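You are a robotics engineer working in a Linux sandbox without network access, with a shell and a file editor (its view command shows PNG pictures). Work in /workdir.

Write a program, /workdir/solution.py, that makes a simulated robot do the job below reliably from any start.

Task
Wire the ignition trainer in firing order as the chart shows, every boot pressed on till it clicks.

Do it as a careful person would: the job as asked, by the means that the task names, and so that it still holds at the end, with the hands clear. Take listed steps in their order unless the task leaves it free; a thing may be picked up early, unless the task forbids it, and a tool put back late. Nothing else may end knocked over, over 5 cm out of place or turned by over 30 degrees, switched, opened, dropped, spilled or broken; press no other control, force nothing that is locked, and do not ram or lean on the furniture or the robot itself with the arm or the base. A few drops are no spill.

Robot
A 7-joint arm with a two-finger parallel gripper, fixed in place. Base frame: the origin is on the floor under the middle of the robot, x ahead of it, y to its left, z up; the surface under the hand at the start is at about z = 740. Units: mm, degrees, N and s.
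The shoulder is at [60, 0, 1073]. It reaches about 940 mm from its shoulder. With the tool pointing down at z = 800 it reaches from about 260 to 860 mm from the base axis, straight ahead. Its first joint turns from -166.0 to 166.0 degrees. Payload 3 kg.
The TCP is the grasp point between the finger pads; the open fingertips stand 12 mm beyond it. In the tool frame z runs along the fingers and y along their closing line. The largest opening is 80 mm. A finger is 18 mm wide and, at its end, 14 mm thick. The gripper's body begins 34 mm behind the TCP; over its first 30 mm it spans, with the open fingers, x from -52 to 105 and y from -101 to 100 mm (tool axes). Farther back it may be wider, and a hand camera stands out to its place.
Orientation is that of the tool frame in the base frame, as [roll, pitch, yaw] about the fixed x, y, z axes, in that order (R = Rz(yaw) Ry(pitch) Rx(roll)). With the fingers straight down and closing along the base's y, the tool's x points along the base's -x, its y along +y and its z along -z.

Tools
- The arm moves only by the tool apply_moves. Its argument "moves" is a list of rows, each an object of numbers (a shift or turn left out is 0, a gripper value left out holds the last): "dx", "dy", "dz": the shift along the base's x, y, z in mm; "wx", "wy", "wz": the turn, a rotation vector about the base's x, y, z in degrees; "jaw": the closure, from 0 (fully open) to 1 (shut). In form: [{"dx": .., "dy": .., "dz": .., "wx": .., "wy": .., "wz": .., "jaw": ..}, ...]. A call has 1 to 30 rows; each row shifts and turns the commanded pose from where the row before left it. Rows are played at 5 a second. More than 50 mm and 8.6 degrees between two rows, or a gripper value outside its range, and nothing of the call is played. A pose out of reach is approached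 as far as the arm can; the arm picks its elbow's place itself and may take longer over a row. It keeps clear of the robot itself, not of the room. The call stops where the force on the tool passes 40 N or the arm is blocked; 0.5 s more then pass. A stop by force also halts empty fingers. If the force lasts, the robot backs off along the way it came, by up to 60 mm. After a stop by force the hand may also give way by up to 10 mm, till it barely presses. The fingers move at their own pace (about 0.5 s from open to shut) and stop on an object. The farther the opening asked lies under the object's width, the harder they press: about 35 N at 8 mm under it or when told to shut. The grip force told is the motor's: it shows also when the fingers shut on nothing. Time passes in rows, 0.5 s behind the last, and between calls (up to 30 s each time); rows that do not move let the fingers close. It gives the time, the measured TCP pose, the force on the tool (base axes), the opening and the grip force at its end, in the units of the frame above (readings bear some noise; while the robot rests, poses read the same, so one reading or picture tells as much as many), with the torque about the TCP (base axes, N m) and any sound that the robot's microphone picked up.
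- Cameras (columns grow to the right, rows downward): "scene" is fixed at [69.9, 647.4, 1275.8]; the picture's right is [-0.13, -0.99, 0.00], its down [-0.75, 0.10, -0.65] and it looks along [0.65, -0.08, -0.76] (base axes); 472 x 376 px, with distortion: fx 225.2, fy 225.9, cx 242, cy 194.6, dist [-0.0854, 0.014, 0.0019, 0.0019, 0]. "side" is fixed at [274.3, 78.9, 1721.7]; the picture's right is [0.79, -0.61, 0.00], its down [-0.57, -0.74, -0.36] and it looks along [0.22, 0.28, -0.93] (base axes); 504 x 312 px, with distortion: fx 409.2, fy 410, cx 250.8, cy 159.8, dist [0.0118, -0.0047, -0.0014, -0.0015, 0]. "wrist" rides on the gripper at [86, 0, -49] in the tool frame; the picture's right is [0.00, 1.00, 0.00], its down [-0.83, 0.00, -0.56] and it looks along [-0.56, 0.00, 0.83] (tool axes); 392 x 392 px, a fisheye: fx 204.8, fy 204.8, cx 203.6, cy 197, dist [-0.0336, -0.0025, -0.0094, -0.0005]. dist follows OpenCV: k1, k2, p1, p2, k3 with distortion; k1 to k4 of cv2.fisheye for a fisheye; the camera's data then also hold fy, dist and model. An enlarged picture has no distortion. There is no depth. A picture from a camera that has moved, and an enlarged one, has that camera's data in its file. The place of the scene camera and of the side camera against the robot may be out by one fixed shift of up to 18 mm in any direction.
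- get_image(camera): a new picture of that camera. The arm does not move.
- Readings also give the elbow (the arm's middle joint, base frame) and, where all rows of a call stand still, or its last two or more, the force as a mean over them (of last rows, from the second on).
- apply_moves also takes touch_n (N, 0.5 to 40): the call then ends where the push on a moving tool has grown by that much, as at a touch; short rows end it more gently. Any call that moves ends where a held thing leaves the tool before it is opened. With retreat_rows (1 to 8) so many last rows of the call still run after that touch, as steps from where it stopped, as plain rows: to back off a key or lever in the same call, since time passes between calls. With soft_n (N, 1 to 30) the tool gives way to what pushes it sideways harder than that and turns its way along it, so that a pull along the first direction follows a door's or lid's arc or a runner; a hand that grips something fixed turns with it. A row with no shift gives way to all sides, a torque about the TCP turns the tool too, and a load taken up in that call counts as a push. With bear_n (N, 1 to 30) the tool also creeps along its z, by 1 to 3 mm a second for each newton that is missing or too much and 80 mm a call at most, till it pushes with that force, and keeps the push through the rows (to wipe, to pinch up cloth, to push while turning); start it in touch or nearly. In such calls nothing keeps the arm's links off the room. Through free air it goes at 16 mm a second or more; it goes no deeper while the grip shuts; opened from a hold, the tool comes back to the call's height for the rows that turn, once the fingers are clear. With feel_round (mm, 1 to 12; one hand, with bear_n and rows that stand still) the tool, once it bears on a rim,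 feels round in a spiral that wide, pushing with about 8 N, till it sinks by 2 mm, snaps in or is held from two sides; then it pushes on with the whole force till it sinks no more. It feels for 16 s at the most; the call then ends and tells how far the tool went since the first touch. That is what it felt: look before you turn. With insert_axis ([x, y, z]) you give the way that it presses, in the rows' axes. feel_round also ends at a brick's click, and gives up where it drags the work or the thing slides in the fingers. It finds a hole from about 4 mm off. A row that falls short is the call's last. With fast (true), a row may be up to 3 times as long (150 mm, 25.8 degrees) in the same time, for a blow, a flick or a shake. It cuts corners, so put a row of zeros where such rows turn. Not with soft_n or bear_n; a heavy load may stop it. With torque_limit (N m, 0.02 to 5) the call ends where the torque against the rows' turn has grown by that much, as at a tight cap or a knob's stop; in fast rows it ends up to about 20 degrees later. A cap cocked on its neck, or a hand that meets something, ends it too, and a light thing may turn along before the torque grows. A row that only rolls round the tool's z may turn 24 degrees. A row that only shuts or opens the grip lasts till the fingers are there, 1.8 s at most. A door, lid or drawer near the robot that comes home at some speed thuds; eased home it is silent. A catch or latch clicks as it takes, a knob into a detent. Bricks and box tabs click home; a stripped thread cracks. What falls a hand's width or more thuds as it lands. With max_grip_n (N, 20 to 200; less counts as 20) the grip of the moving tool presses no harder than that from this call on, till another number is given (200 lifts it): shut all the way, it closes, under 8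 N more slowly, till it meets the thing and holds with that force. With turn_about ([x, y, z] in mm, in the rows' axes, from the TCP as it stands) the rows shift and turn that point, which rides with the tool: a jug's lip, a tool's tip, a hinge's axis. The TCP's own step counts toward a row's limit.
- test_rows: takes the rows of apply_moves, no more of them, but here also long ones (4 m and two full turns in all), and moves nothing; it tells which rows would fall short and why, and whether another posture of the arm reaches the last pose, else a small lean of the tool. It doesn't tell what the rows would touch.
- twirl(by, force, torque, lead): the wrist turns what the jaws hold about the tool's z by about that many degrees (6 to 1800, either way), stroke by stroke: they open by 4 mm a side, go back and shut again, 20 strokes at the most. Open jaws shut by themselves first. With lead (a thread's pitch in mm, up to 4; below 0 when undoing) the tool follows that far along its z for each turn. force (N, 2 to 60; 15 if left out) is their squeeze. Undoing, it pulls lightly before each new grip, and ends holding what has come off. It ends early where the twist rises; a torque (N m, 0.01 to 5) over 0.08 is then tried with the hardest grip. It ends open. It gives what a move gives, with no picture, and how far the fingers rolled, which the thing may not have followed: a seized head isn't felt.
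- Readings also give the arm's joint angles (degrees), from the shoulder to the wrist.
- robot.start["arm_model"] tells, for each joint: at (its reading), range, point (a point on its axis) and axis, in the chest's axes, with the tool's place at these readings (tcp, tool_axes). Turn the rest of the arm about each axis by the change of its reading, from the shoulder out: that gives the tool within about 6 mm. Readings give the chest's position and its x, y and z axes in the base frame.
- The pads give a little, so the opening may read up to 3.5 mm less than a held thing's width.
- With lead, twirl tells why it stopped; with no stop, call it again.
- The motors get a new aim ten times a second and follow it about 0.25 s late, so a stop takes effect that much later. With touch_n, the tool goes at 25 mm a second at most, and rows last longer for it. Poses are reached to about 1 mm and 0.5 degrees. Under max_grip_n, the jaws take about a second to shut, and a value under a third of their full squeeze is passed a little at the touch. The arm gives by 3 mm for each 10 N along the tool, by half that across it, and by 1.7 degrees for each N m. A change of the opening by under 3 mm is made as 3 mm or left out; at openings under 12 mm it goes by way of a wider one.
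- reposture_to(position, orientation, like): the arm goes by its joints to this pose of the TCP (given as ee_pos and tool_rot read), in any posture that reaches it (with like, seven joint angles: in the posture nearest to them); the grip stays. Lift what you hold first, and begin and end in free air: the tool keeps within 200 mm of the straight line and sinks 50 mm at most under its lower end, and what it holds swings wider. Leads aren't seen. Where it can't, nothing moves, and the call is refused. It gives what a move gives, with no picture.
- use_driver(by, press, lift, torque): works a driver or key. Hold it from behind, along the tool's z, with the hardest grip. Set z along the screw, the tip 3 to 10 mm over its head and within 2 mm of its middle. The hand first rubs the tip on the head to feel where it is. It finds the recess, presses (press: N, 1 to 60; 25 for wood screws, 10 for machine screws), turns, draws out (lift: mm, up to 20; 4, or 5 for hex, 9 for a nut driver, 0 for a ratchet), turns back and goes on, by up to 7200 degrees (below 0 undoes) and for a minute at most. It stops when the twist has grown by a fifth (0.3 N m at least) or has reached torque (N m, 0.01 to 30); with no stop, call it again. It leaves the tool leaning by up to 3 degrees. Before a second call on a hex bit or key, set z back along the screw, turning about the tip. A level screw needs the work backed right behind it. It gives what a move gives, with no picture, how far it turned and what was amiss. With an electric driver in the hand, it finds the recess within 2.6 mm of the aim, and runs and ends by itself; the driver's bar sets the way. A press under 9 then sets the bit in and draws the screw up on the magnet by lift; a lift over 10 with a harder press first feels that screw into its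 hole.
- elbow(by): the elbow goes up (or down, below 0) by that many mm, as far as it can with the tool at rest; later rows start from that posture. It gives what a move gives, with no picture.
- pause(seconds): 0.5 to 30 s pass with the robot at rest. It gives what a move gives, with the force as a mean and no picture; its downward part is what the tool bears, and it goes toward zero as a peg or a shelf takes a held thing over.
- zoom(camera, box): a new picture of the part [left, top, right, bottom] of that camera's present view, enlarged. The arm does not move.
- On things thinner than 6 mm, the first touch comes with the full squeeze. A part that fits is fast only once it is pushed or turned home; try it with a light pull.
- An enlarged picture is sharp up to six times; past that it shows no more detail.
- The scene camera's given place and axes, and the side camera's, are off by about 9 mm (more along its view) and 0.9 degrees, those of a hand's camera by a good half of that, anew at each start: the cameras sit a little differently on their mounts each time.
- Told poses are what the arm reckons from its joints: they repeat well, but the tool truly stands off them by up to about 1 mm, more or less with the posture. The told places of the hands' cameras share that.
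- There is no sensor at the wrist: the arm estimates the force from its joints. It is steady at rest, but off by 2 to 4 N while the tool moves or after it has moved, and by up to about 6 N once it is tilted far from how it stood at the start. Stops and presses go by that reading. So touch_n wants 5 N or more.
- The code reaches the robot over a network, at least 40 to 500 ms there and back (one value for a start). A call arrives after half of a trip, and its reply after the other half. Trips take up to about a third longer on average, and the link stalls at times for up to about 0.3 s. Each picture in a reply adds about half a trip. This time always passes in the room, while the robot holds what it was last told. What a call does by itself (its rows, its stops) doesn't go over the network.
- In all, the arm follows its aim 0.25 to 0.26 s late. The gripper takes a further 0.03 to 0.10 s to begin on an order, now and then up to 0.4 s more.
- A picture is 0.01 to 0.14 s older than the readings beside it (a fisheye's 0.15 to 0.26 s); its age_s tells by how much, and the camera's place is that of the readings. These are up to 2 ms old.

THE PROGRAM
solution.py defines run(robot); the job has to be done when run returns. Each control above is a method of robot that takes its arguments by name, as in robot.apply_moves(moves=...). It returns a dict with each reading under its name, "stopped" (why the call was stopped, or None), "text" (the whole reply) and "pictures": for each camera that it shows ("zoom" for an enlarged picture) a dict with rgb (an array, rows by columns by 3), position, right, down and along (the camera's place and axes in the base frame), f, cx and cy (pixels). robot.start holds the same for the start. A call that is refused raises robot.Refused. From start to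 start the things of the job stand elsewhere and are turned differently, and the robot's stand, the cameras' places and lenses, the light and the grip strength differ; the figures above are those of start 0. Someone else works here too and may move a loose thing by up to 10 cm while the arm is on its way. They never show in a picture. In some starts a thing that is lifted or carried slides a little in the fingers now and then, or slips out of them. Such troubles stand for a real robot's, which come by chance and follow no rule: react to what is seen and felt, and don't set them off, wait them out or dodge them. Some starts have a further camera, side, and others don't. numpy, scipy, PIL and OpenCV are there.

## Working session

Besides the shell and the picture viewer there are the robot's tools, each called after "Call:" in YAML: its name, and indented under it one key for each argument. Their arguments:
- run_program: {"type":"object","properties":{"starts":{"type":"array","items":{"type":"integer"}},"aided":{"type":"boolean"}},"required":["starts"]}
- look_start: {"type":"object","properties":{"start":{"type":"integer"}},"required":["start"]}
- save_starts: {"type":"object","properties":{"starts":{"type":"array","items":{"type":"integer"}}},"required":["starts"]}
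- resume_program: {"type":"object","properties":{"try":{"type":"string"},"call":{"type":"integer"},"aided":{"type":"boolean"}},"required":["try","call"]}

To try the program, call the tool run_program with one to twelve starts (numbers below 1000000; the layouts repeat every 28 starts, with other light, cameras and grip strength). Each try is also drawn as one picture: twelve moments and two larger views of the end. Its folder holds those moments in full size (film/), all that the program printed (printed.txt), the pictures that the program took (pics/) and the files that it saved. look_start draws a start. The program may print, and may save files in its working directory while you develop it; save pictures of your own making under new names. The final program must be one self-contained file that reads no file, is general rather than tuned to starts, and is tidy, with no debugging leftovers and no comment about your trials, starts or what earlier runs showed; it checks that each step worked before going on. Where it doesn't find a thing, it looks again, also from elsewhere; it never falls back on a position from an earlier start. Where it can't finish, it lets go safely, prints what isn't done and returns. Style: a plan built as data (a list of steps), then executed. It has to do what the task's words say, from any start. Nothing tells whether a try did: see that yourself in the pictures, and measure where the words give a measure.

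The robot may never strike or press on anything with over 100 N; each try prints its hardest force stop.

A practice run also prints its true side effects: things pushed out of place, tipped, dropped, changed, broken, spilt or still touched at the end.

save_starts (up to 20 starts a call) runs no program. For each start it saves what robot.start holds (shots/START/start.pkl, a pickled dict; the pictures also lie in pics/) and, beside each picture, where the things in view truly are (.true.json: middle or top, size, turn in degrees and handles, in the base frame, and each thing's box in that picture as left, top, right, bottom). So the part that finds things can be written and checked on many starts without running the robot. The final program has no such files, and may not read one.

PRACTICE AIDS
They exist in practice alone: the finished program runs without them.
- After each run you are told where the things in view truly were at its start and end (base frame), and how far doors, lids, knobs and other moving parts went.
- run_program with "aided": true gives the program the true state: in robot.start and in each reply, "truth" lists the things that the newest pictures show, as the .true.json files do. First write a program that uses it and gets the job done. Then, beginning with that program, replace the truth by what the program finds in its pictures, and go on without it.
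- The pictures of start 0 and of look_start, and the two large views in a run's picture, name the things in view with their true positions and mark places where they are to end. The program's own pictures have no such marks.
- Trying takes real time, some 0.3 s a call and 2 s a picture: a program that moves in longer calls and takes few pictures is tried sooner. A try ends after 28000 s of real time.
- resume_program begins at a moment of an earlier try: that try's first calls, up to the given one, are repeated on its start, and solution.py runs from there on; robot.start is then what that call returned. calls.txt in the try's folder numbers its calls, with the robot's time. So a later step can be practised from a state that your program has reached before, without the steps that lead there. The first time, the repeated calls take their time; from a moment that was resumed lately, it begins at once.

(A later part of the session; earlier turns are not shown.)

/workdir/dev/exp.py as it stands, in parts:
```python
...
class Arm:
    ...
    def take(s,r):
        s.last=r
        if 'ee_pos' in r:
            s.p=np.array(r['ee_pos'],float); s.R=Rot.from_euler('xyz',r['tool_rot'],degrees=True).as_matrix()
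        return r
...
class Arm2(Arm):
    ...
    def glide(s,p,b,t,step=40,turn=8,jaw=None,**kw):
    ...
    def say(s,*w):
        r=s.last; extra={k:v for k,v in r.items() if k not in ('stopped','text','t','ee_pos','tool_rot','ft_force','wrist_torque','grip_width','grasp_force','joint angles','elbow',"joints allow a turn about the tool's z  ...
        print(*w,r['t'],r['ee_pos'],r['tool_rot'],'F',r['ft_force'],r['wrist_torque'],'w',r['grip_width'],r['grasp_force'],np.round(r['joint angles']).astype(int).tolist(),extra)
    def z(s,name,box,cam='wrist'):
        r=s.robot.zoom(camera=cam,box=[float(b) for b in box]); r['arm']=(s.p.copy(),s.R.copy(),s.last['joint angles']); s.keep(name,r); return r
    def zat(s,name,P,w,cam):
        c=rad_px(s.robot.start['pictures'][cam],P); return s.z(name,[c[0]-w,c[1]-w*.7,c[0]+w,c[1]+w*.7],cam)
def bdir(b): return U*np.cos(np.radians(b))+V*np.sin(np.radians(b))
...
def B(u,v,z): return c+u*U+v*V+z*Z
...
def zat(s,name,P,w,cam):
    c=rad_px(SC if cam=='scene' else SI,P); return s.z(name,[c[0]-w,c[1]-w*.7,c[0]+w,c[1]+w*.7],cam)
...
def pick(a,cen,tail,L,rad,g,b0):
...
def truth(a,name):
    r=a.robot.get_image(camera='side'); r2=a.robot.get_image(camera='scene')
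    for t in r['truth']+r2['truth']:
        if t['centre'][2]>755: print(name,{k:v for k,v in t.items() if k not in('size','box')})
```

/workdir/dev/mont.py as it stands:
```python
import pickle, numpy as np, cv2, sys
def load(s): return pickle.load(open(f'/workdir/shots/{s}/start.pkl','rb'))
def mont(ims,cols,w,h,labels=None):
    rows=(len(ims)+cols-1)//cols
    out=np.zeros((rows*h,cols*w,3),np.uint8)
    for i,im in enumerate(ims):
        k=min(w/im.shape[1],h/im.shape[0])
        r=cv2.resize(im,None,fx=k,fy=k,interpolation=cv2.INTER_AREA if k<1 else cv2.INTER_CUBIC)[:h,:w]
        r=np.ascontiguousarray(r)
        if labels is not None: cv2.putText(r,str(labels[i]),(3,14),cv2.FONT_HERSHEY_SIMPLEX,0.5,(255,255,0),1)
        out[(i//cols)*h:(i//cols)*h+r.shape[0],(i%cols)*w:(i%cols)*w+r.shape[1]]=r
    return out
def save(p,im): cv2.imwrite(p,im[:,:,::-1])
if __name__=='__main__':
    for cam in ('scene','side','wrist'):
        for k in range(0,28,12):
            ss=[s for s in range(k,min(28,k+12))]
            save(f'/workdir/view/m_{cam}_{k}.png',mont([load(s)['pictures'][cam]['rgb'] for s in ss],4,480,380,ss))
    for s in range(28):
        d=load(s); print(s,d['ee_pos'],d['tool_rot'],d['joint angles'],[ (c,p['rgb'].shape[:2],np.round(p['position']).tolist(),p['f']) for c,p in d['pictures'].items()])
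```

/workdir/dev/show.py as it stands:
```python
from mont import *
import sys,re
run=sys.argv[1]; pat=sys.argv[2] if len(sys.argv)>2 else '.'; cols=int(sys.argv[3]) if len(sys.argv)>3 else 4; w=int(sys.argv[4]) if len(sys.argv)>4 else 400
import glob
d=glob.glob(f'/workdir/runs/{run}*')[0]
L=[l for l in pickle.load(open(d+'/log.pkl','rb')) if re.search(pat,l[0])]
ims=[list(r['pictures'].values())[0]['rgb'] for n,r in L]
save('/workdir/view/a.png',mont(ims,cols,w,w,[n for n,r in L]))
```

```bash
cd /workdir/dev; grep -v -e chart -e coil ../runs/009*/printed.txt | cut -c1-250 | head -34;  python3 show.py 009 . 5 390
```

```text
hang {'name': 'plug lead', 'centre': [476.0, 595.0, 910.0], 'corners': [[496.0, 644.0, 936.0], [496.0, 644.0, 936.0], [456.0, 538.0, 891.0], [458.0, 536.0, 867.0]], 'top_z': 976.0}
hang {'name': 'long boot', 'centre': [458.0, 536.0, 839.0], 'yaw': -24.0, 'tilt': 1, 'foot_top_z': [809.0, 869.0]}
hang {'name': 'short boot', 'centre': [477.0, 589.0, 787.0], 'yaw': -23.0, 'tilt': 20, 'foot_top_z': [766.0, 808.0]}
hang {'name': 'plug lead', 'centre': [476.0, 595.0, 910.0], 'corners': [[496.0, 644.0, 936.0], [496.0, 644.0, 936.0], [456.0, 538.0, 891.0], [458.0, 536.0, 867.0]], 'top_z': 976.0}
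hang {'name': 'long boot', 'centre': [458.0, 536.0, 839.0], 'yaw': -24.0, 'tilt': 1, 'foot_top_z': [809.0, 869.0]}
hang {'name': 'short boot', 'centre': [477.0, 589.0, 787.0], 'yaw': -23.0, 'tilt': 20, 'foot_top_z': [766.0, 808.0]}
glide [-0.1 -0.3  0. ] 37.8 [446.3, 619.3, 998.3] [-179.9, -34.0, -45.3] F [-0.2, -0.9, -0.2] [-0.24, 0.1, -0.12] w 28.2 0.0 [63, 48, 6, 60, -36, 88, -61] {'stops so far': '1, the hardest at 41 N'}
glide [0.6 0.3 0.5] 40.7 [516.0, 550.9, 945.5] [-179.8, -0.2, -45.0] F [0.5, -1.1, 2.4] [0.04, 0.02, -0.04] w 28.2 0.0 [37, 38, 17, 84, -12, 60, -78] {'stops so far': '1, the hardest at 41 N'}
glide [-0.6 -0.5 -1. ] 44.2 [557.0, 581.5, 932.1] [180.0, 10.4, -5.0] F [-0.9, -0.8, 1.1] [0.15, -0.12, -0.2] w 27.9 0.0 [35, 59, 25, 51, -13, 80, -122] {'stops so far': '1, the hardest at 41 N'}
glide [ 0.7 -0.1  1.2] 47.3 [573.0, 533.9, 918.2] [179.9, 49.7, -30.2] F [0.0, -1.1, 1.6] [0.13, -0.18, -0.01] w 35.7 0.1 [20, 69, 36, 45, 12, 90, -112] {'stops so far': '1, the hardest at 41 N'}
STOP stopped in row 4: the force on the tool passed its limit at 40 N (the readings are from after the stop); the commanded pose is now the measured one
glide [ 0.  -1.3  2. ] 49.1 [516.0, 565.2, 819.0] [179.0, 50.2, -30.3] F [0.8, -0.9, 3.4] [0.1, -0.37, 0.04] w 35.7 0.1 [21, 72, 36, 58, 13, 76, -115] {'stops so far': '2, the hardest at 41 N', 'stopped in row 4': 'the force on the tool passed its li
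STOP stopped in row 3: the force on the tool changed by as much as was asked; the commanded pose now lies on the row's line, as far along as the tool got
glide [ 39.6 -23.7  29.8] 50.3 [516.6, 565.3, 819.8] [-179.9, 50.0, -29.9] F [0.5, -3.1, 4.0] [0.13, -0.37, -0.06] w 35.7 0.1 [20, 71, 36, 59, 13, 75, -116] {'stops so far': '2, the hardest at 41 N', 'stopped in row 3': "the force on the tool changed
grip 51.6 [516.8, 565.1, 819.9] [-179.9, 50.0, -29.9] F [-0.4, -2.6, 3.2] [0.19, -0.38, -0.15] w 0.0 26.9 [20, 71, 36, 59, 13, 75, -116] {'mean force': [-0.36, -2.69, 3.28], 'stops so far': '2, the hardest at 41 N'}
grip {'name': 'plug lead', 'centre': [483.0, 561.0, 834.0], 'corners': [[475.0, 680.0, 763.0], [475.0, 680.0, 763.0], [458.0, 536.0, 867.0], [504.0, 508.0, 881.0]], 'top_z': 914.0}
grip {'name': 'long boot', 'centre': [458.0, 536.0, 839.0], 'yaw': -24.0, 'tilt': 2, 'foot_top_z': [809.0, 870.0]}
grip {'name': 'short boot', 'centre': [475.0, 694.0, 757.0], 'yaw': 174.0, 'tilt': 67, 'foot_top_z': [738.0, 776.0]}
grip {'name': 'plug lead', 'centre': [483.0, 561.0, 834.0], 'corners': [[475.0, 680.0, 763.0], [475.0, 680.0, 763.0], [458.0, 536.0, 867.0], [504.0, 508.0, 881.0]], 'top_z': 914.0}
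grip {'name': 'long boot', 'centre': [458.0, 536.0, 839.0], 'yaw': -24.0, 'tilt': 2, 'foot_top_z': [809.0, 870.0]}
grip {'name': 'short boot', 'centre': [475.0, 694.0, 757.0], 'yaw': 174.0, 'tilt': 67, 'foot_top_z': [738.0, 776.0]}
glide [-0.2  0.   0.1] 53.2 [476.8, 589.0, 897.1] [-179.9, 50.0, -29.9] F [3.0, -2.5, 2.6] [0.13, -0.12, 0.07] w 0.0 27.0 [19, 60, 40, 70, 15, 72, -111] {'stops so far': '2, the hardest at 41 N'}
glide [-0.6  0.1 -0.3] 54.8 [556.1, 486.7, 919.7] [-179.9, 50.1, -30.3] F [-1.6, 0.3, 2.1] [0.08, -0.33, -0.11] w 0.0 26.7 [9, 58, 38, 69, 14, 81, -116] {'stops so far': '2, the hardest at 41 N'}
glide [ 0.  -0.5 -0.7] 56.2 [521.4, 394.2, 919.3] [-179.8, 50.1, -29.8] F [0.4, -0.7, 1.8] [0.13, -0.24, -0.16] w 0.0 27.4 [-4, 44, 40, 94, 17, 76, -125] {'stops so far': '2, the hardest at 41 N'}
glide [ 0.7 -0.2  0.5] 58.5 [428.7, 366.2, 880.5] [179.7, 49.8, -90.4] F [1.1, -1.6, 2.6] [0.06, 0.0, 0.23] w 0.0 27.0 [-22, 26, 63, 138, 92, 18, -145] {'stops so far': '2, the hardest at 41 N'}
T1 {'name': 'plug lead', 'centre': [508.0, 554.0, 877.0], 'corners': [[562.0, 545.0, 875.0], [479.0, 603.0, 773.0], [455.0, 538.0, 875.0], [548.0, 531.0, 911.0]], 'top_z': 944.0}
T1 {'name': 'long boot', 'centre': [457.0, 536.0, 839.0], 'yaw': -24.0, 'tilt': 3, 'foot_top_z': [809.0, 870.0]}
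T1 {'name': 'short boot', 'centre': [471.0, 610.0, 761.0], 'yaw': -103.0, 'tilt': 41, 'foot_top_z': [737.0, 784.0]}
T1 {'name': 'plug lead', 'centre': [508.0, 554.0, 877.0], 'corners': [[562.0, 545.0, 875.0], [479.0, 603.0, 773.0], [455.0, 538.0, 875.0], [548.0, 531.0, 911.0]], 'top_z': 944.0}
T1 {'name': 'long boot', 'centre': [457.0, 536.0, 839.0], 'yaw': -24.0, 'tilt': 3, 'foot_top_z': [809.0, 870.0]}
T1 {'name': 'short boot', 'centre': [471.0, 610.0, 761.0], 'yaw': -103.0, 'tilt': 41, 'foot_top_z': [737.0, 784.0]}
glide [-0.3  0.7 -0.9] 60.9 [584.7, 402.5, 879.1] [179.8, 50.1, -44.8] F [-0.7, -1.8, 2.2] [0.09, -0.47, -0.19] w 0.0 27.7 [-2, 50, 36, 88, 22, 67, -120] {'stops so far': '2, the hardest at 41 N'}
rel {'name': 'plug lead', 'centre': [508.0, 554.0, 877.0], 'corners': [[562.0, 545.0, 875.0], [479.0, 603.0, 773.0], [455.0, 538.0, 875.0], [548.0, 531.0, 911.0]], 'top_z': 944.0}
rel {'name': 'long boot', 'centre': [457.0, 536.0, 839.0], 'yaw': -24.0, 'tilt': 3, 'foot_top_z': [809.0, 870.0]}
```

View /workdir/view/a.png

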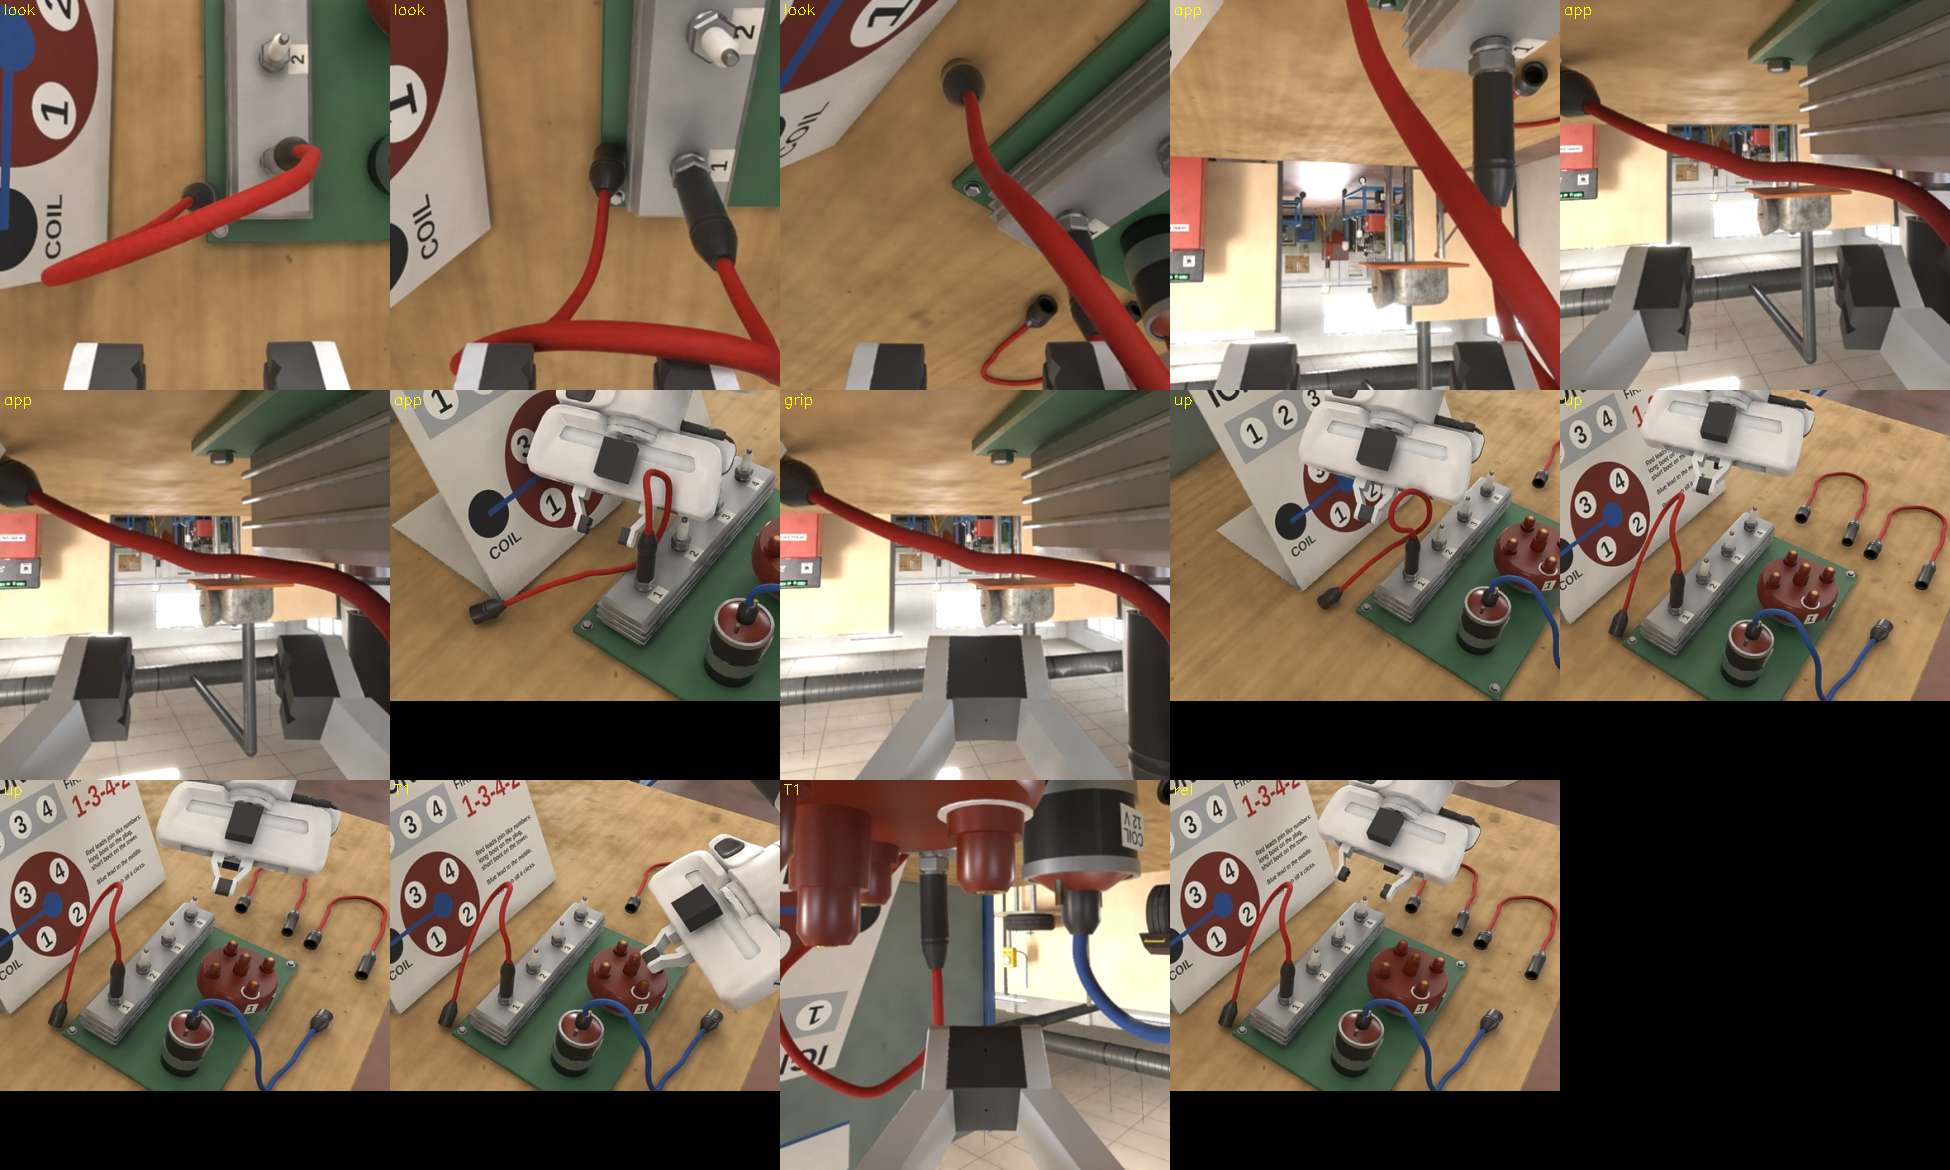

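```bash
cd /workdir; cat dev/exp.py > solution.py; cat >> solution.py <<'E'
def tr(a,name):
    r=a.robot.get_image(camera='wrist')
    for t in r['truth']:
        if t['centre'][2]>753 and t['name'] not in('chart','coil lead'): print(name,{k:v for k,v in t.items() if k not in('size','box')})
    return [t for t in r['truth'] if t['name']=='short boot' and t['centre'][2]>760]
def run(robot):
    a=Arm2(robot)
    a.glide(B(-200,0,1050),270,0)
    g=36+16
    off=pick(a,[281,548,751],[266,555,751],36,11,g,360)
    a.z('lift',[123,150,283,310]); tr(a,'lift')
    b=360;t=-45
    a.glide(B(26,-26,1000),b,t); a.take(robot.pause(seconds=1))
    a.z('up',[123,150,283,310]); a.zat('up',B(26,-26,950),90,'scene'); T=tr(a,'up')[0]
    post=B(26,-26,836.7)
    a.glide(a.p+post+26*Z-T['centre'],b,t); a.take(robot.pause(seconds=1)); T=tr(a,'up')[0]
    a.glide(a.p+post+22*Z-T['centre'],b,t); a.z('al',[123,150,283,310]); a.zat('al',post+30*Z,60,'scene'); tr(a,'al')
    for i in range(12):
        a.take(robot.apply_moves(moves=[{'dz':-2}]*2+[{}]*2)); a.say('in'); tr(a,'in')
        if i%2: a.z('in',[123,150,283,310])
        if 'snap' in a.last['text'] or a.last['ft_force'][2]>28: break
    a.z('in',[123,150,283,310]); a.zat('in',post+30*Z,60,'scene')
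    a.take(robot.apply_moves(moves=[{'jaw':0.65}])); a.say('open')
    a.glide(a.p+40*bdir(b)+40*Z,b,t); a.glide(a.p+140*Z,b,t)
    a.zat('done',post+50*Z,90,'scene'); truth(a,'done')
E
```

```text
(no output)
```

Call:
run_program:
  starts: [0]
  aided: true

```text
start 0: the program ran to its end; ended at 35 s after 43 calls; force stops 0; side effects: none; picture: runs/010_start0/film.png
truly, at the start (base frame, mm): plug lead middle [172.0, 555.0, 745.0]; long boot middle [251.0, 469.0, 749.0], turned 66.0 degrees; short boot middle [281.0, 548.0, 751.0], turned -151.0 degrees; plug lead middle [622.0, 78.0, 745.0]; long boot middle [514.0, 123.0, 749.0], turned -157.0 degrees; short boot middle [578.0, 178.0, 751.0], turned 53.0 degrees; plug lead middle [257.0, 671.0, 745.0]; long boot middle [345.0, 593.0, 749.0], turned 72.0 degrees; short boot middle [366.0, 675.0, 751.0], turned -145.0 degrees; plug lead middle [736.0, 163.0, 745.0]; long boot middle [623.0, 195.0, 749.0], turned -150.0 degrees; short boot middle [680.0, 257.0, 751.0], turned 60.0 degrees; coil lead middle [349.0, 378.0, 804.0]; short boot middle [415.0, 250.0, 751.0], turned -144.0 degrees
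truly, at the end (base frame, mm): plug lead middle [415.0, 380.0, 950.0]; long boot middle [351.0, 445.0, 857.0], turned -132.0 degrees; short boot middle [465.0, 329.0, 842.0], turned -134.0 degrees; plug lead middle [622.0, 78.0, 745.0]; long boot middle [514.0, 123.0, 749.0], turned -157.0 degrees; short boot middle [578.0, 178.0, 751.0], turned 53.0 degrees; plug lead middle [257.0, 671.0, 745.0]; long boot middle [345.0, 593.0, 749.0], turned 72.0 degrees; short boot middle [366.0, 675.0, 751.0], turned -145.0 degrees; plug lead middle [736.0, 163.0, 745.0]; long boot middle [623.0, 195.0, 749.0], turned -150.0 degrees; short boot middle [680.0, 257.0, 751.0], turned 60.0 degrees; coil lead middle [350.0, 378.0, 804.0]; short boot middle [415.0, 250.0, 751.0], turned 39.0 degrees; chart middle [703.0, 590.0, 873.0], turned -47.0 degrees
in 29.8 [468.0, 326.2, 874.0] [-179.4, 45.3, -44.7] F [1.1, -3.1, 20.7] [0.13, -0.16, 0.06] w 5.7 35.4 [28, 23, -2, 122, 50, 64, -143] {'mean force': [0.88, -2.8, 20.25], 'heard': 'snap'}
in {'name': 'plug lead', 'centre': [412.0, 376.0, 950.0], 'corners': [[465.0, 330.0, 858.0], [353.0, 440.0, 884.0], [353.0, 440.0, 884.0], [465.0, 330.0, 858.0]], 'top_z': 1010.0}
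in {'name': 'long boot', 'centre': [351.0, 445.0, 857.0], 'yaw': -132.0, 'tilt': 11, 'foot_top_z': [825.0, 889.0]}
in {'name': 'short boot', 'centre': [465.0, 329.0, 842.0], 'yaw': -134.0, 'tilt': 2, 'foot_top_z': [824.0, 861.0]}
open 32.0 [468.2, 325.9, 873.5] [-179.4, 45.3, -44.7] F [1.3, -2.3, 3.5] [0.16, -0.17, 0.06] w 27.6 0.1 [28, 23, -2, 122, 50, 64, -143] {'mean force': [1.17, -2.32, 3.87]}
glide [-2.5 -0.1 -5.7] 33.0 [494.0, 297.5, 907.8] [179.5, 44.7, -45.5] F [-1.2, -1.4, 1.4] [0.15, -0.22, -0.22] w 27.6 0.1 [26, 21, -4, 119, 45, 70, -140] {}
glide [0.5 0.4 0.1] 34.4 [494.5, 297.9, 1047.9] [180.0, 44.9, -44.7] F [0.7, -1.5, 1.5] [0.14, -0.22, -0.03] w 27.6 0.0 [24, 8, -3, 115, 41, 82, -130] {}
done {'name': 'plug lead', 'centre': [415.0, 380.0, 950.0], 'corners': [[465.0, 333.0, 890.0], [353.0, 440.0, 884.0], [353.0, 440.0, 884.0], [465.0, 330.0, 858.0]], 'top_z': 1010.0}
done {'name': 'long boot', 'centre': [351.0, 445.0, 857.0], 'yaw': -132.0, 'tilt': 11, 'foot_top_z': [825.0, 889.0]}
done {'name': 'short boot', 'centre': [465.0, 329.0, 842.0], 'yaw': -134.0, 'tilt': 2, 'foot_top_z': [824.0, 861.0]}
done {'name': 'coil lead', 'centre': [350.0, 378.0, 804.0], 'corners': [[383.0, 461.0, 854.0], [335.0, 420.0, 872.0], [405.0, 263.0, 751.0], [405.0, 263.0, 751.0]], 'top_z': 888.0}
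done {'name': 'chart', 'centre': [703.0, 590.0, 873.0], 'yaw': -47.0, 'tilt': 0, 'foot_top_z': [740.0, 1005.0]}
done {'name': 'plug lead', 'centre': [415.0, 380.0, 950.0], 'corners': [[465.0, 333.0, 890.0], [353.0, 440.0, 884.0], [353.0, 440.0, 884.0], [465.0, 330.0, 858.0]], 'top_z': 1010.0}
done {'name': 'long boot', 'centre': [351.0, 445.0, 857.0], 'yaw': -132.0, 'tilt': 11, 'foot_top_z': [825.0, 889.0]}
done {'name': 'short boot', 'centre': [465.0, 329.0, 842.0], 'yaw': -134.0, 'tilt': 2, 'foot_top_z': [824.0, 861.0]}
done {'name': 'coil lead', 'centre': [350.0, 378.0, 804.0], 'corners': [[383.0, 461.0, 854.0], [335.0, 420.0, 872.0], [405.0, 263.0, 751.0], [405.0, 263.0, 751.0]], 'top_z': 888.0}
done {'name': 'chart', 'centre': [703.0, 590.0, 873.0], 'yaw': -47.0, 'tilt': 0, 'foot_top_z': [740.0, 1005.0]}
```

```bash
cd /workdir/dev; grep -v -e chart -e coil -e "plug lead" ../runs/010*/printed.txt | cut -c1-170 | head -44;  python3 show.py 010 . 5 390
```

```text
glide [-0.6  0.5 -0.2] 1.8 [322.8, 508.3, 1049.8] [-180.0, -0.1, -134.7] F [0.1, -1.6, 2.0] [0.16, -0.07, -0.15] w 80.1 0.1 [58, 5, 5, 115, 0, 60, 18] {}
glide [ 0.7 -0.6  0. ] 5.4 [250.9, 561.8, 875.0] [-179.5, -45.1, -25.3] F [-0.3, -0.6, 1.7] [-0.21, 0.25, -0.05] w 39.9 0.1 [74, 32, 10, 106, -52, 70, -41] {}
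glide [ 0.3  0.6 -0.6] 6.6 [250.5, 563.0, 779.4] [179.9, -44.8, -25.2] F [-0.2, -1.6, 1.0] [-0.28, 0.05, 0.08] w 39.9 0.0 [74, 44, 8, 102, -55, 66, -35] {}
glide [ 0.4 -0.7 -0.2] 8.2 [250.6, 561.7, 754.8] [179.9, -44.8, -25.3] F [-1.1, 0.5, 0.5] [-0.27, 0.13, -0.09] w 39.9 0.1 [75, 47, 8, 100, -56, 64, -34] {}
grip 9.2 [249.8, 561.7, 754.6] [-179.9, -45.0, -25.1] F [-0.9, 0.1, 0.5] [-0.28, 0.11, -0.05] w 5.7 35.1 [75, 47, 8, 101, -56, 64, -34] {'mean force': [-0.95, 0.17, 0.47]
glide [ 0.  -0.8  1.2] 11.0 [250.2, 561.6, 956.2] [-180.0, -45.0, -25.0] F [-1.9, 0.4, -0.1] [-0.33, 0.13, -0.24] w 5.7 35.1 [72, 25, 12, 106, -49, 76, -47] {}
lift {'name': 'long boot', 'centre': [242.0, 514.0, 763.0], 'yaw': -124.0, 'tilt': 60, 'foot_top_z': [739.0, 787.0]}
lift {'name': 'short boot', 'centre': [281.0, 549.0, 953.0], 'yaw': -111.0, 'tilt': 93, 'foot_top_z': [939.0, 966.0]}
glide [ 0.3  1.8 -0.9] 14.3 [465.1, 331.4, 999.1] [-179.6, 45.2, -44.4] F [0.4, -0.1, 0.7] [0.16, -0.17, -0.07] w 5.7 34.9 [25, 10, 0, 120, 44, 74, -132] {}
up {'name': 'long boot', 'centre': [351.0, 445.0, 857.0], 'yaw': -132.0, 'tilt': 11, 'foot_top_z': [825.0, 889.0]}
up {'name': 'short boot', 'centre': [464.0, 335.0, 966.0], 'yaw': -137.0, 'tilt': 6, 'foot_top_z': [947.0, 986.0]}
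glide [ 0.1 -0.4 -0.4] 17.6 [466.2, 325.5, 895.1] [179.6, 44.9, -45.4] F [0.3, -1.2, 2.1] [0.07, -0.26, -0.02] w 5.7 35.1 [29, 20, -2, 122, 48, 66, -140] {}
up {'name': 'long boot', 'centre': [351.0, 445.0, 857.0], 'yaw': -132.0, 'tilt': 11, 'foot_top_z': [825.0, 889.0]}
up {'name': 'short boot', 'centre': [465.0, 329.0, 863.0], 'yaw': -134.0, 'tilt': 6, 'foot_top_z': [843.0, 882.0]}
glide [0.3 0.4 0. ] 20.1 [466.5, 326.3, 891.1] [-179.8, 45.2, -45.0] F [-0.4, -1.8, 3.1] [-0.01, -0.35, -0.12] w 5.7 35.0 [28, 21, -2, 122, 49, 65, -141] {}
al {'name': 'long boot', 'centre': [351.0, 445.0, 857.0], 'yaw': -132.0, 'tilt': 11, 'foot_top_z': [825.0, 889.0]}
al {'name': 'short boot', 'centre': [465.0, 330.0, 859.0], 'yaw': -134.0, 'tilt': 6, 'foot_top_z': [839.0, 878.0]}
in 21.9 [466.3, 326.3, 887.4] [-179.8, 45.2, -45.0] F [0.2, -1.7, 3.1] [0.12, -0.3, -0.09] w 5.7 34.8 [28, 21, -2, 122, 49, 65, -141] {'mean force': [0.15, -1.75, 2.99]}
in {'name': 'long boot', 'centre': [351.0, 445.0, 857.0], 'yaw': -132.0, 'tilt': 11, 'foot_top_z': [825.0, 889.0]}
in {'name': 'short boot', 'centre': [465.0, 330.0, 855.0], 'yaw': -134.0, 'tilt': 6, 'foot_top_z': [835.0, 875.0]}
in 23.4 [466.1, 326.2, 883.6] [-179.9, 45.2, -45.0] F [0.1, -2.2, 3.9] [0.18, -0.37, -0.02] w 5.7 35.1 [28, 21, -2, 122, 49, 65, -142] {'mean force': [0.14, -2.16, 4.07]}
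in {'name': 'long boot', 'centre': [351.0, 445.0, 857.0], 'yaw': -132.0, 'tilt': 11, 'foot_top_z': [825.0, 889.0]}
in {'name': 'short boot', 'centre': [464.0, 330.0, 851.0], 'yaw': -134.0, 'tilt': 5, 'foot_top_z': [832.0, 871.0]}
in 25.1 [466.4, 326.3, 881.5] [-179.7, 45.2, -45.0] F [-0.5, -2.8, 8.0] [0.29, -0.38, -0.08] w 5.7 35.0 [28, 22, -2, 122, 49, 65, -142] {'mean force': [-0.54, -2.82, 8.01
in {'name': 'long boot', 'centre': [351.0, 445.0, 857.0], 'yaw': -132.0, 'tilt': 11, 'foot_top_z': [825.0, 889.0]}
in {'name': 'short boot', 'centre': [464.0, 330.0, 849.0], 'yaw': -134.0, 'tilt': 4, 'foot_top_z': [830.0, 868.0]}
in 26.6 [467.2, 326.4, 880.0] [-179.6, 45.3, -44.8] F [-0.2, -2.7, 14.5] [0.22, -0.29, -0.02] w 5.7 34.8 [28, 22, -2, 122, 49, 64, -142] {'mean force': [-0.19, -2.59, 14.
in {'name': 'long boot', 'centre': [351.0, 445.0, 857.0], 'yaw': -132.0, 'tilt': 11, 'foot_top_z': [825.0, 889.0]}
in {'name': 'short boot', 'centre': [465.0, 330.0, 848.0], 'yaw': -134.0, 'tilt': 3, 'foot_top_z': [829.0, 867.0]}
in 28.2 [467.8, 326.2, 877.5] [-179.4, 45.3, -44.7] F [0.6, -2.6, 19.4] [0.16, -0.12, 0.06] w 5.7 34.4 [28, 22, -2, 122, 49, 64, -142] {'mean force': [0.62, -2.58, 19.57]
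in {'name': 'long boot', 'centre': [351.0, 445.0, 857.0], 'yaw': -132.0, 'tilt': 11, 'foot_top_z': [825.0, 889.0]}
in {'name': 'short boot', 'centre': [465.0, 330.0, 846.0], 'yaw': -134.0, 'tilt': 2, 'foot_top_z': [827.0, 864.0]}
in 29.8 [468.0, 326.2, 874.0] [-179.4, 45.3, -44.7] F [1.1, -3.1, 20.7] [0.13, -0.16, 0.06] w 5.7 35.4 [28, 23, -2, 122, 50, 64, -143] {'mean force': [0.88, -2.8, 20.25],
in {'name': 'long boot', 'centre': [351.0, 445.0, 857.0], 'yaw': -132.0, 'tilt': 11, 'foot_top_z': [825.0, 889.0]}
in {'name': 'short boot', 'centre': [465.0, 329.0, 842.0], 'yaw': -134.0, 'tilt': 2, 'foot_top_z': [824.0, 861.0]}
open 32.0 [468.2, 325.9, 873.5] [-179.4, 45.3, -44.7] F [1.3, -2.3, 3.5] [0.16, -0.17, 0.06] w 27.6 0.1 [28, 23, -2, 122, 50, 64, -143] {'mean force': [1.17, -2.32, 3.87]
glide [-2.5 -0.1 -5.7] 33.0 [494.0, 297.5, 907.8] [179.5, 44.7, -45.5] F [-1.2, -1.4, 1.4] [0.15, -0.22, -0.22] w 27.6 0.1 [26, 21, -4, 119, 45, 70, -140] {}
glide [0.5 0.4 0.1] 34.4 [494.5, 297.9, 1047.9] [180.0, 44.9, -44.7] F [0.7, -1.5, 1.5] [0.14, -0.22, -0.03] w 27.6 0.0 [24, 8, -3, 115, 41, 82, -130] {}
done {'name': 'long boot', 'centre': [351.0, 445.0, 857.0], 'yaw': -132.0, 'tilt': 11, 'foot_top_z': [825.0, 889.0]}
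done {'name': 'short boot', 'centre': [465.0, 329.0, 842.0], 'yaw': -134.0, 'tilt': 2, 'foot_top_z': [824.0, 861.0]}
done {'name': 'long boot', 'centre': [351.0, 445.0, 857.0], 'yaw': -132.0, 'tilt': 11, 'foot_top_z': [825.0, 889.0]}
done {'name': 'short boot', 'centre': [465.0, 329.0, 842.0], 'yaw': -134.0, 'tilt': 2, 'foot_top_z': [824.0, 861.0]}
```

View /workdir/view/a.png

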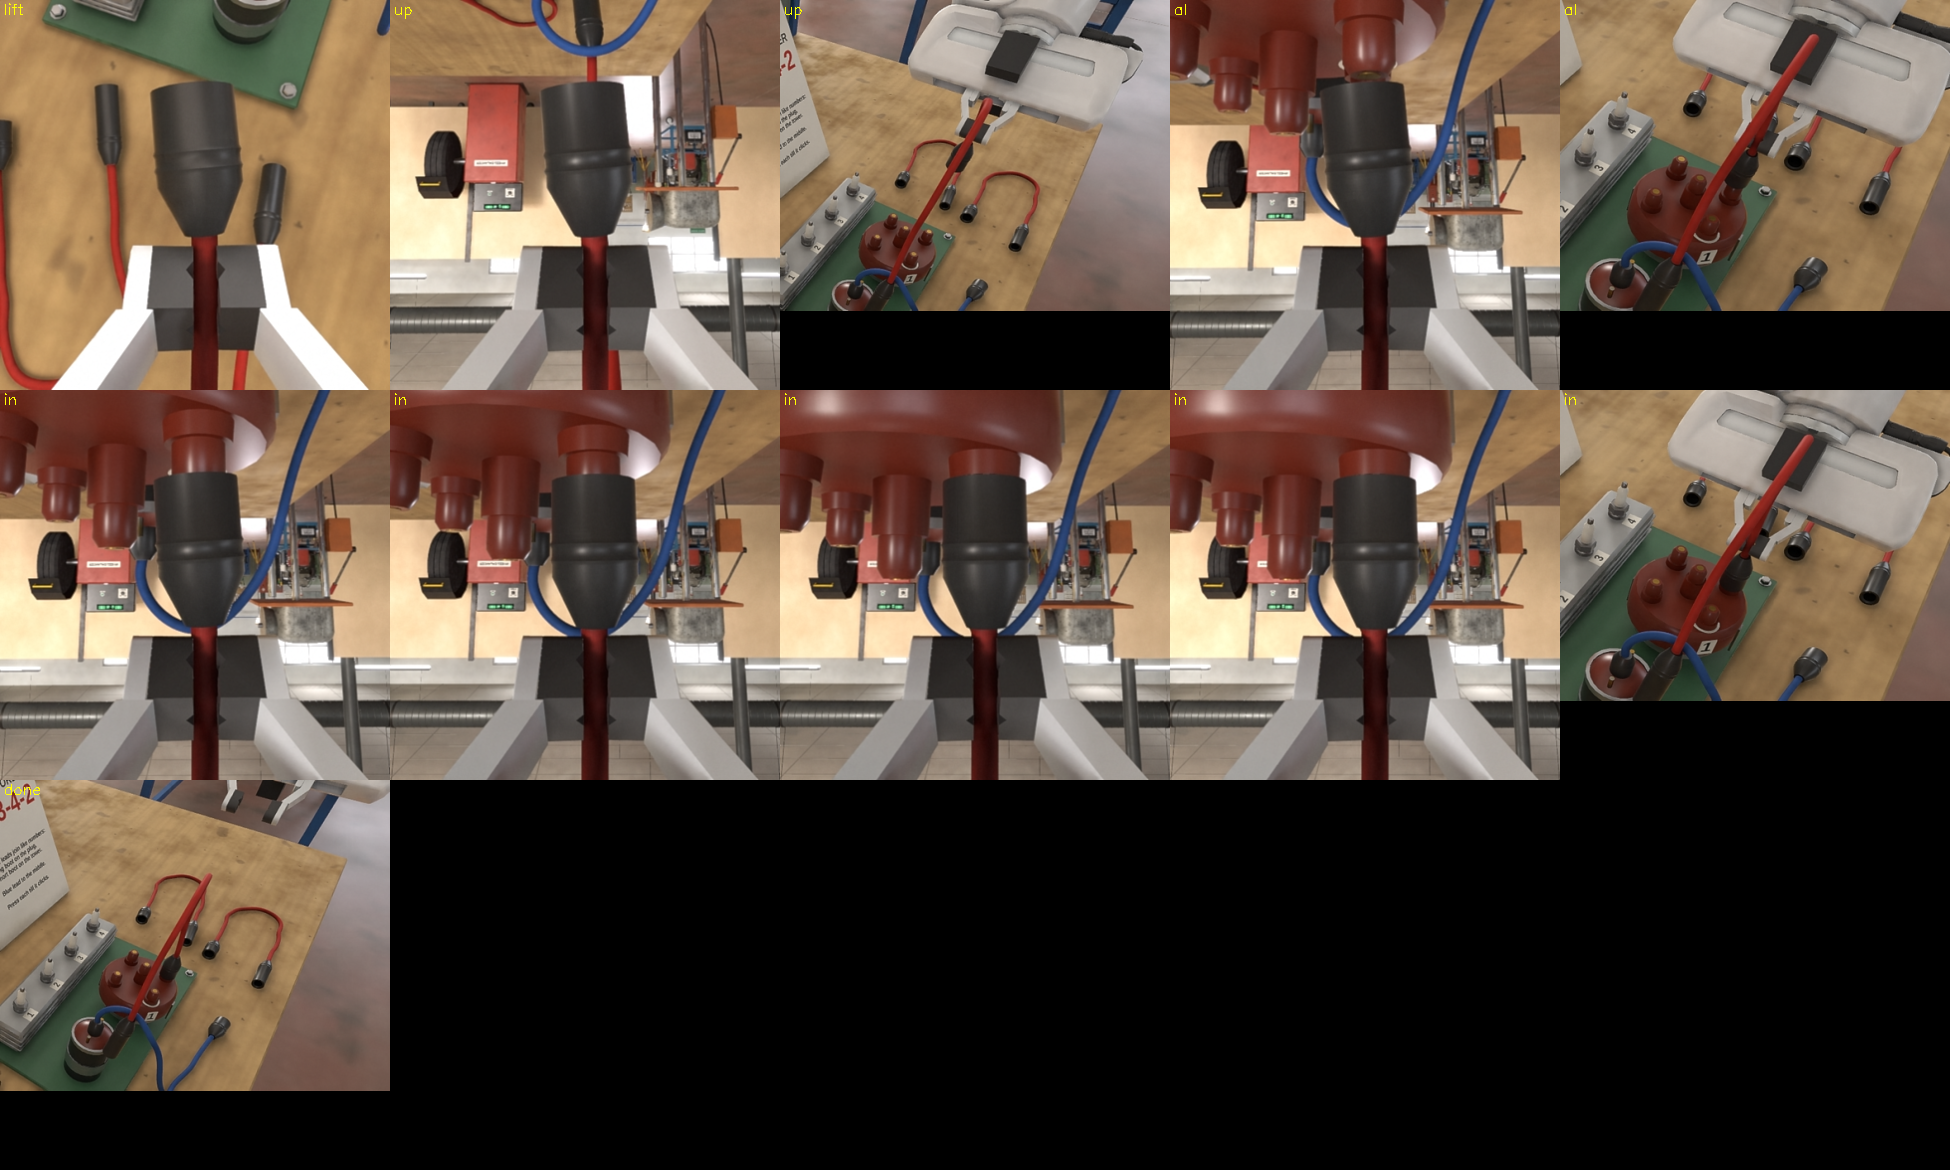

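View /workdir/runs/010_start0/film.png

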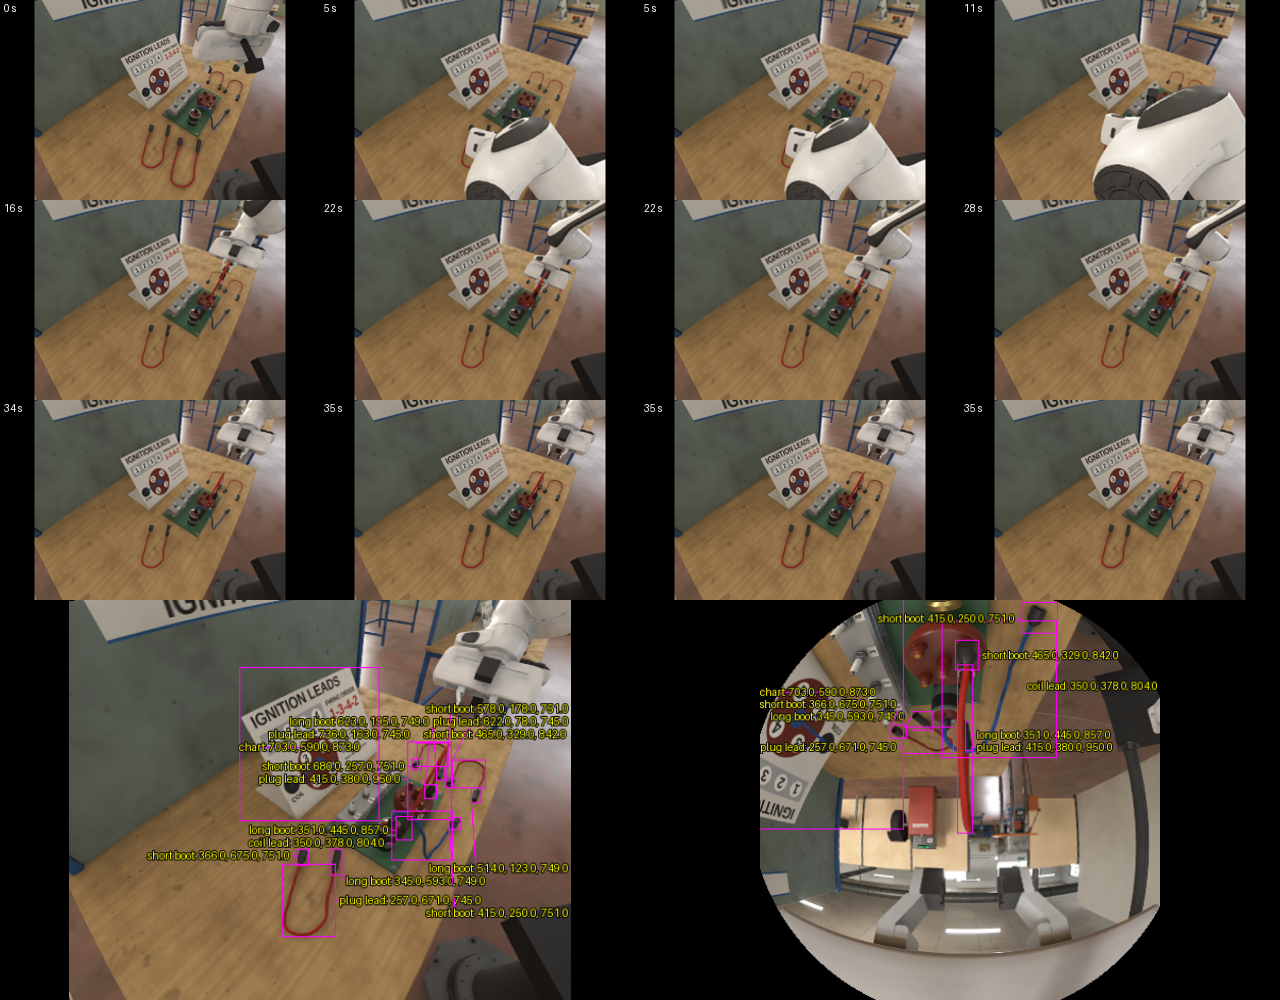

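```bash
cd /workdir; cat dev/exp.py > solution.py; cat >> solution.py <<'E'
def tr(a,name,pic=True):
    a.take(a.robot.pause(seconds=1.5))
    r=a.robot.get_image(camera='scene')
    def L(P): d=np.array(P)-a.p; return np.round([d@U,d@V,d[2]]).tolist()
    for t in r['truth']:
        if t['name'] not in('chart','coil lead') and np.linalg.norm(np.array(t['centre'][:2])-a.p[:2])<300 and (t['centre'][2]>753 or t['centre'][1]>560): print('  ',name,t['name'],L(t['centre']),t['centre'][2],t.get('tilt'),t.get('yaw'),t.get('top_z'))
    if pic: a.zat(name,a.p,110,'scene')
def run(robot):
    a=Arm2(robot)
    a.glide(B(-200,0,1050),270,0)
    off=pick(a,[345,593,749],[319,603,749],60,9,37,360)
    H=B(-300,130,980)
    a.glide(H,360,45); tr(a,'hor')
    a.glide(H,360,0); tr(a,'45')
    a.glide(H,360,-45); tr(a,'vert')
    a.glide(H,360,45); tr(a,'hor')
    a.glide(H,360,-45); tr(a,'vert')
    a.glide(H,400,-45); tr(a,'vert400')
    a.glide(H,360,-45); tr(a,'vert')
    for P in (B(-300,130,850),B(-300,130,820),B(-300,130,800),B(-300,80,800),B(-300,30,800),B(-300,30,846),B(-300,30,900),B(-300,130,980)):
        a.glide(P,360,-45); tr(a,'low')
E
```

```text
(no output)
```

Call:
run_program:
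  starts: [0]
  aided: true

```text
start 0: the program ran to its end; ended at 72 s after 66 calls; force stops 0; side effects: ht lead3 long is still touched; picture: runs/011_start0/film.png
truly, at the start (base frame, mm): plug lead middle [172.0, 555.0, 745.0]; long boot middle [251.0, 469.0, 749.0], turned 66.0 degrees; short boot middle [281.0, 548.0, 751.0], turned -151.0 degrees; plug lead middle [622.0, 78.0, 745.0]; long boot middle [514.0, 123.0, 749.0], turned -157.0 degrees; short boot middle [578.0, 178.0, 751.0], turned 53.0 degrees; plug lead middle [257.0, 671.0, 745.0]; long boot middle [345.0, 593.0, 749.0], turned 72.0 degrees; short boot middle [366.0, 675.0, 751.0], turned -145.0 degrees; plug lead middle [736.0, 163.0, 745.0]; long boot middle [623.0, 195.0, 749.0], turned -150.0 degrees; short boot middle [680.0, 257.0, 751.0], turned 60.0 degrees; coil lead middle [349.0, 378.0, 804.0]; short boot middle [415.0, 250.0, 751.0], turned -144.0 degrees
truly, at the end (base frame, mm): plug lead middle [172.0, 555.0, 745.0]; long boot middle [251.0, 469.0, 749.0], turned 66.0 degrees; short boot middle [281.0, 548.0, 751.0], turned -151.0 degrees; plug lead middle [622.0, 78.0, 745.0]; long boot middle [514.0, 123.0, 749.0], turned -157.0 degrees; short boot middle [578.0, 178.0, 751.0], turned 53.0 degrees; plug lead middle [287.0, 772.0, 988.0]; long boot middle [340.0, 674.0, 973.0], turned -10.0 degrees; short boot middle [317.0, 759.0, 857.0], turned 10.0 degrees; plug lead middle [736.0, 163.0, 745.0]; long boot middle [623.0, 195.0, 749.0], turned -150.0 degrees; short boot middle [680.0, 257.0, 751.0], turned 60.0 degrees; coil lead middle [349.0, 378.0, 804.0]; short boot middle [415.0, 250.0, 751.0], turned -144.0 degrees; chart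 middle [703.0, 590.0, 873.0], turned -47.0 degrees
1, 36, -99] {}
   low plug lead [-111.0, 29.0, 31.0] 881.0 None None 940.0
   low long boot [-6.0, 0.0, -6.0] 844.0 37 -10.0 None
   low short boot [-86.0, 41.0, -89.0] 761.0 27 5.0 None
glide [0.5 0.6 1.5] 48.9 [345.1, 671.1, 821.5] [-179.8, 45.2, -44.6] F [0.2, -0.4, 2.8] [0.06, -0.36, -0.1] w 11.7 35.5 [28, 58, 40, 90, 20, 36, -101] {}
   low plug lead [-108.0, 25.0, 52.0] 872.0 None None 929.0
   low long boot [-6.0, -0.0, -6.0] 814.0 37 -10.0 None
   low short boot [-86.0, 39.0, -59.0] 761.0 28 4.0 None
glide [-0.3  0.2  0.5] 52.1 [344.3, 670.7, 800.5] [179.5, 44.9, -45.5] F [0.0, 0.1, 3.6] [-0.11, -0.4, 0.04] w 11.7 34.5 [29, 61, 40, 89, 20, 34, -101] {}
   low plug lead [-104.0, 24.0, 64.0] 864.0 None None 923.0
   low long boot [-6.0, 0.0, -5.0] 795.0 37 -10.0 None
   low short boot [-85.0, 40.0, -39.0] 761.0 27 3.0 None
glide [ 0.2 -0.4 -0.1] 55.4 [309.4, 634.7, 799.9] [180.0, 45.1, -45.2] F [0.6, -0.1, 2.5] [0.05, -0.31, 0.02] w 11.7 35.3 [24, 56, 44, 103, 22, 27, -104] {}
   low plug lead [-109.0, 27.0, 60.0] 860.0 None None 913.0
   low long boot [-6.0, 0.0, -6.0] 794.0 37 -10.0 None
   low short boot [-87.0, 83.0, -39.0] 761.0 29 2.0 None
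glide [ 0.  -0.1  0.3] 58.8 [273.9, 599.6, 800.3] [-179.9, 44.9, -44.9] F [1.0, -1.3, 2.0] [0.12, -0.09, 0.03] w 11.7 34.5 [20, 52, 47, 114, 26, 21, -108] {}
   low plug lead [-116.0, 34.0, 46.0] 846.0 None None 892.0
   low long boot [-6.0, 0.0, -6.0] 794.0 37 -10.0 None
   low short boot [-90.0, 125.0, -40.0] 760.0 48 19.0 None
glide [-0.1  0.3  0.6] 62.1 [273.8, 600.0, 846.6] [179.9, 44.8, -44.8] F [0.5, -1.4, 1.8] [0.24, -0.33, -0.16] w 11.7 34.8 [18, 46, 50, 116, 27, 24, -105] {}
   low plug lead [-113.0, 41.0, 28.0] 874.0 None None 928.0
   low long boot [-6.0, 1.0, -6.0] 840.0 37 -10.0 None
   low short boot [-82.0, 103.0, -85.0] 761.0 33 13.0 None
glide [ 0.4 -0.4  0.7] 65.5 [274.3, 599.3, 900.7] [-179.8, 45.4, -44.9] F [-0.6, -1.2, 0.9] [0.06, -0.29, -0.08] w 11.7 35.7 [14, 40, 54, 117, 28, 28, -102] {}
   low plug lead [-112.0, 30.0, 10.0] 910.0 None None 972.0
   low long boot [-6.0, 0.0, -6.0] 894.0 36 -10.0 None
   low short boot [-83.0, 41.0, -122.0] 778.0 26 10.0 None
glide [ 0.3 -0.6 -1.3] 69.3 [344.9, 669.9, 978.7] [179.6, 45.0, -45.4] F [-0.6, -2.3, 2.0] [0.21, -0.36, -0.21] w 11.7 35.5 [22, 43, 47, 93, 20, 45, -91] {}
   low plug lead [-113.0, 31.0, 9.0] 988.0 None None 1050.0
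   low long boot [-6.0, -0.0, -6.0] 973.0 37 -10.0 None
   low short boot [-83.0, 43.0, -122.0] 857.0 26 10.0 None
```

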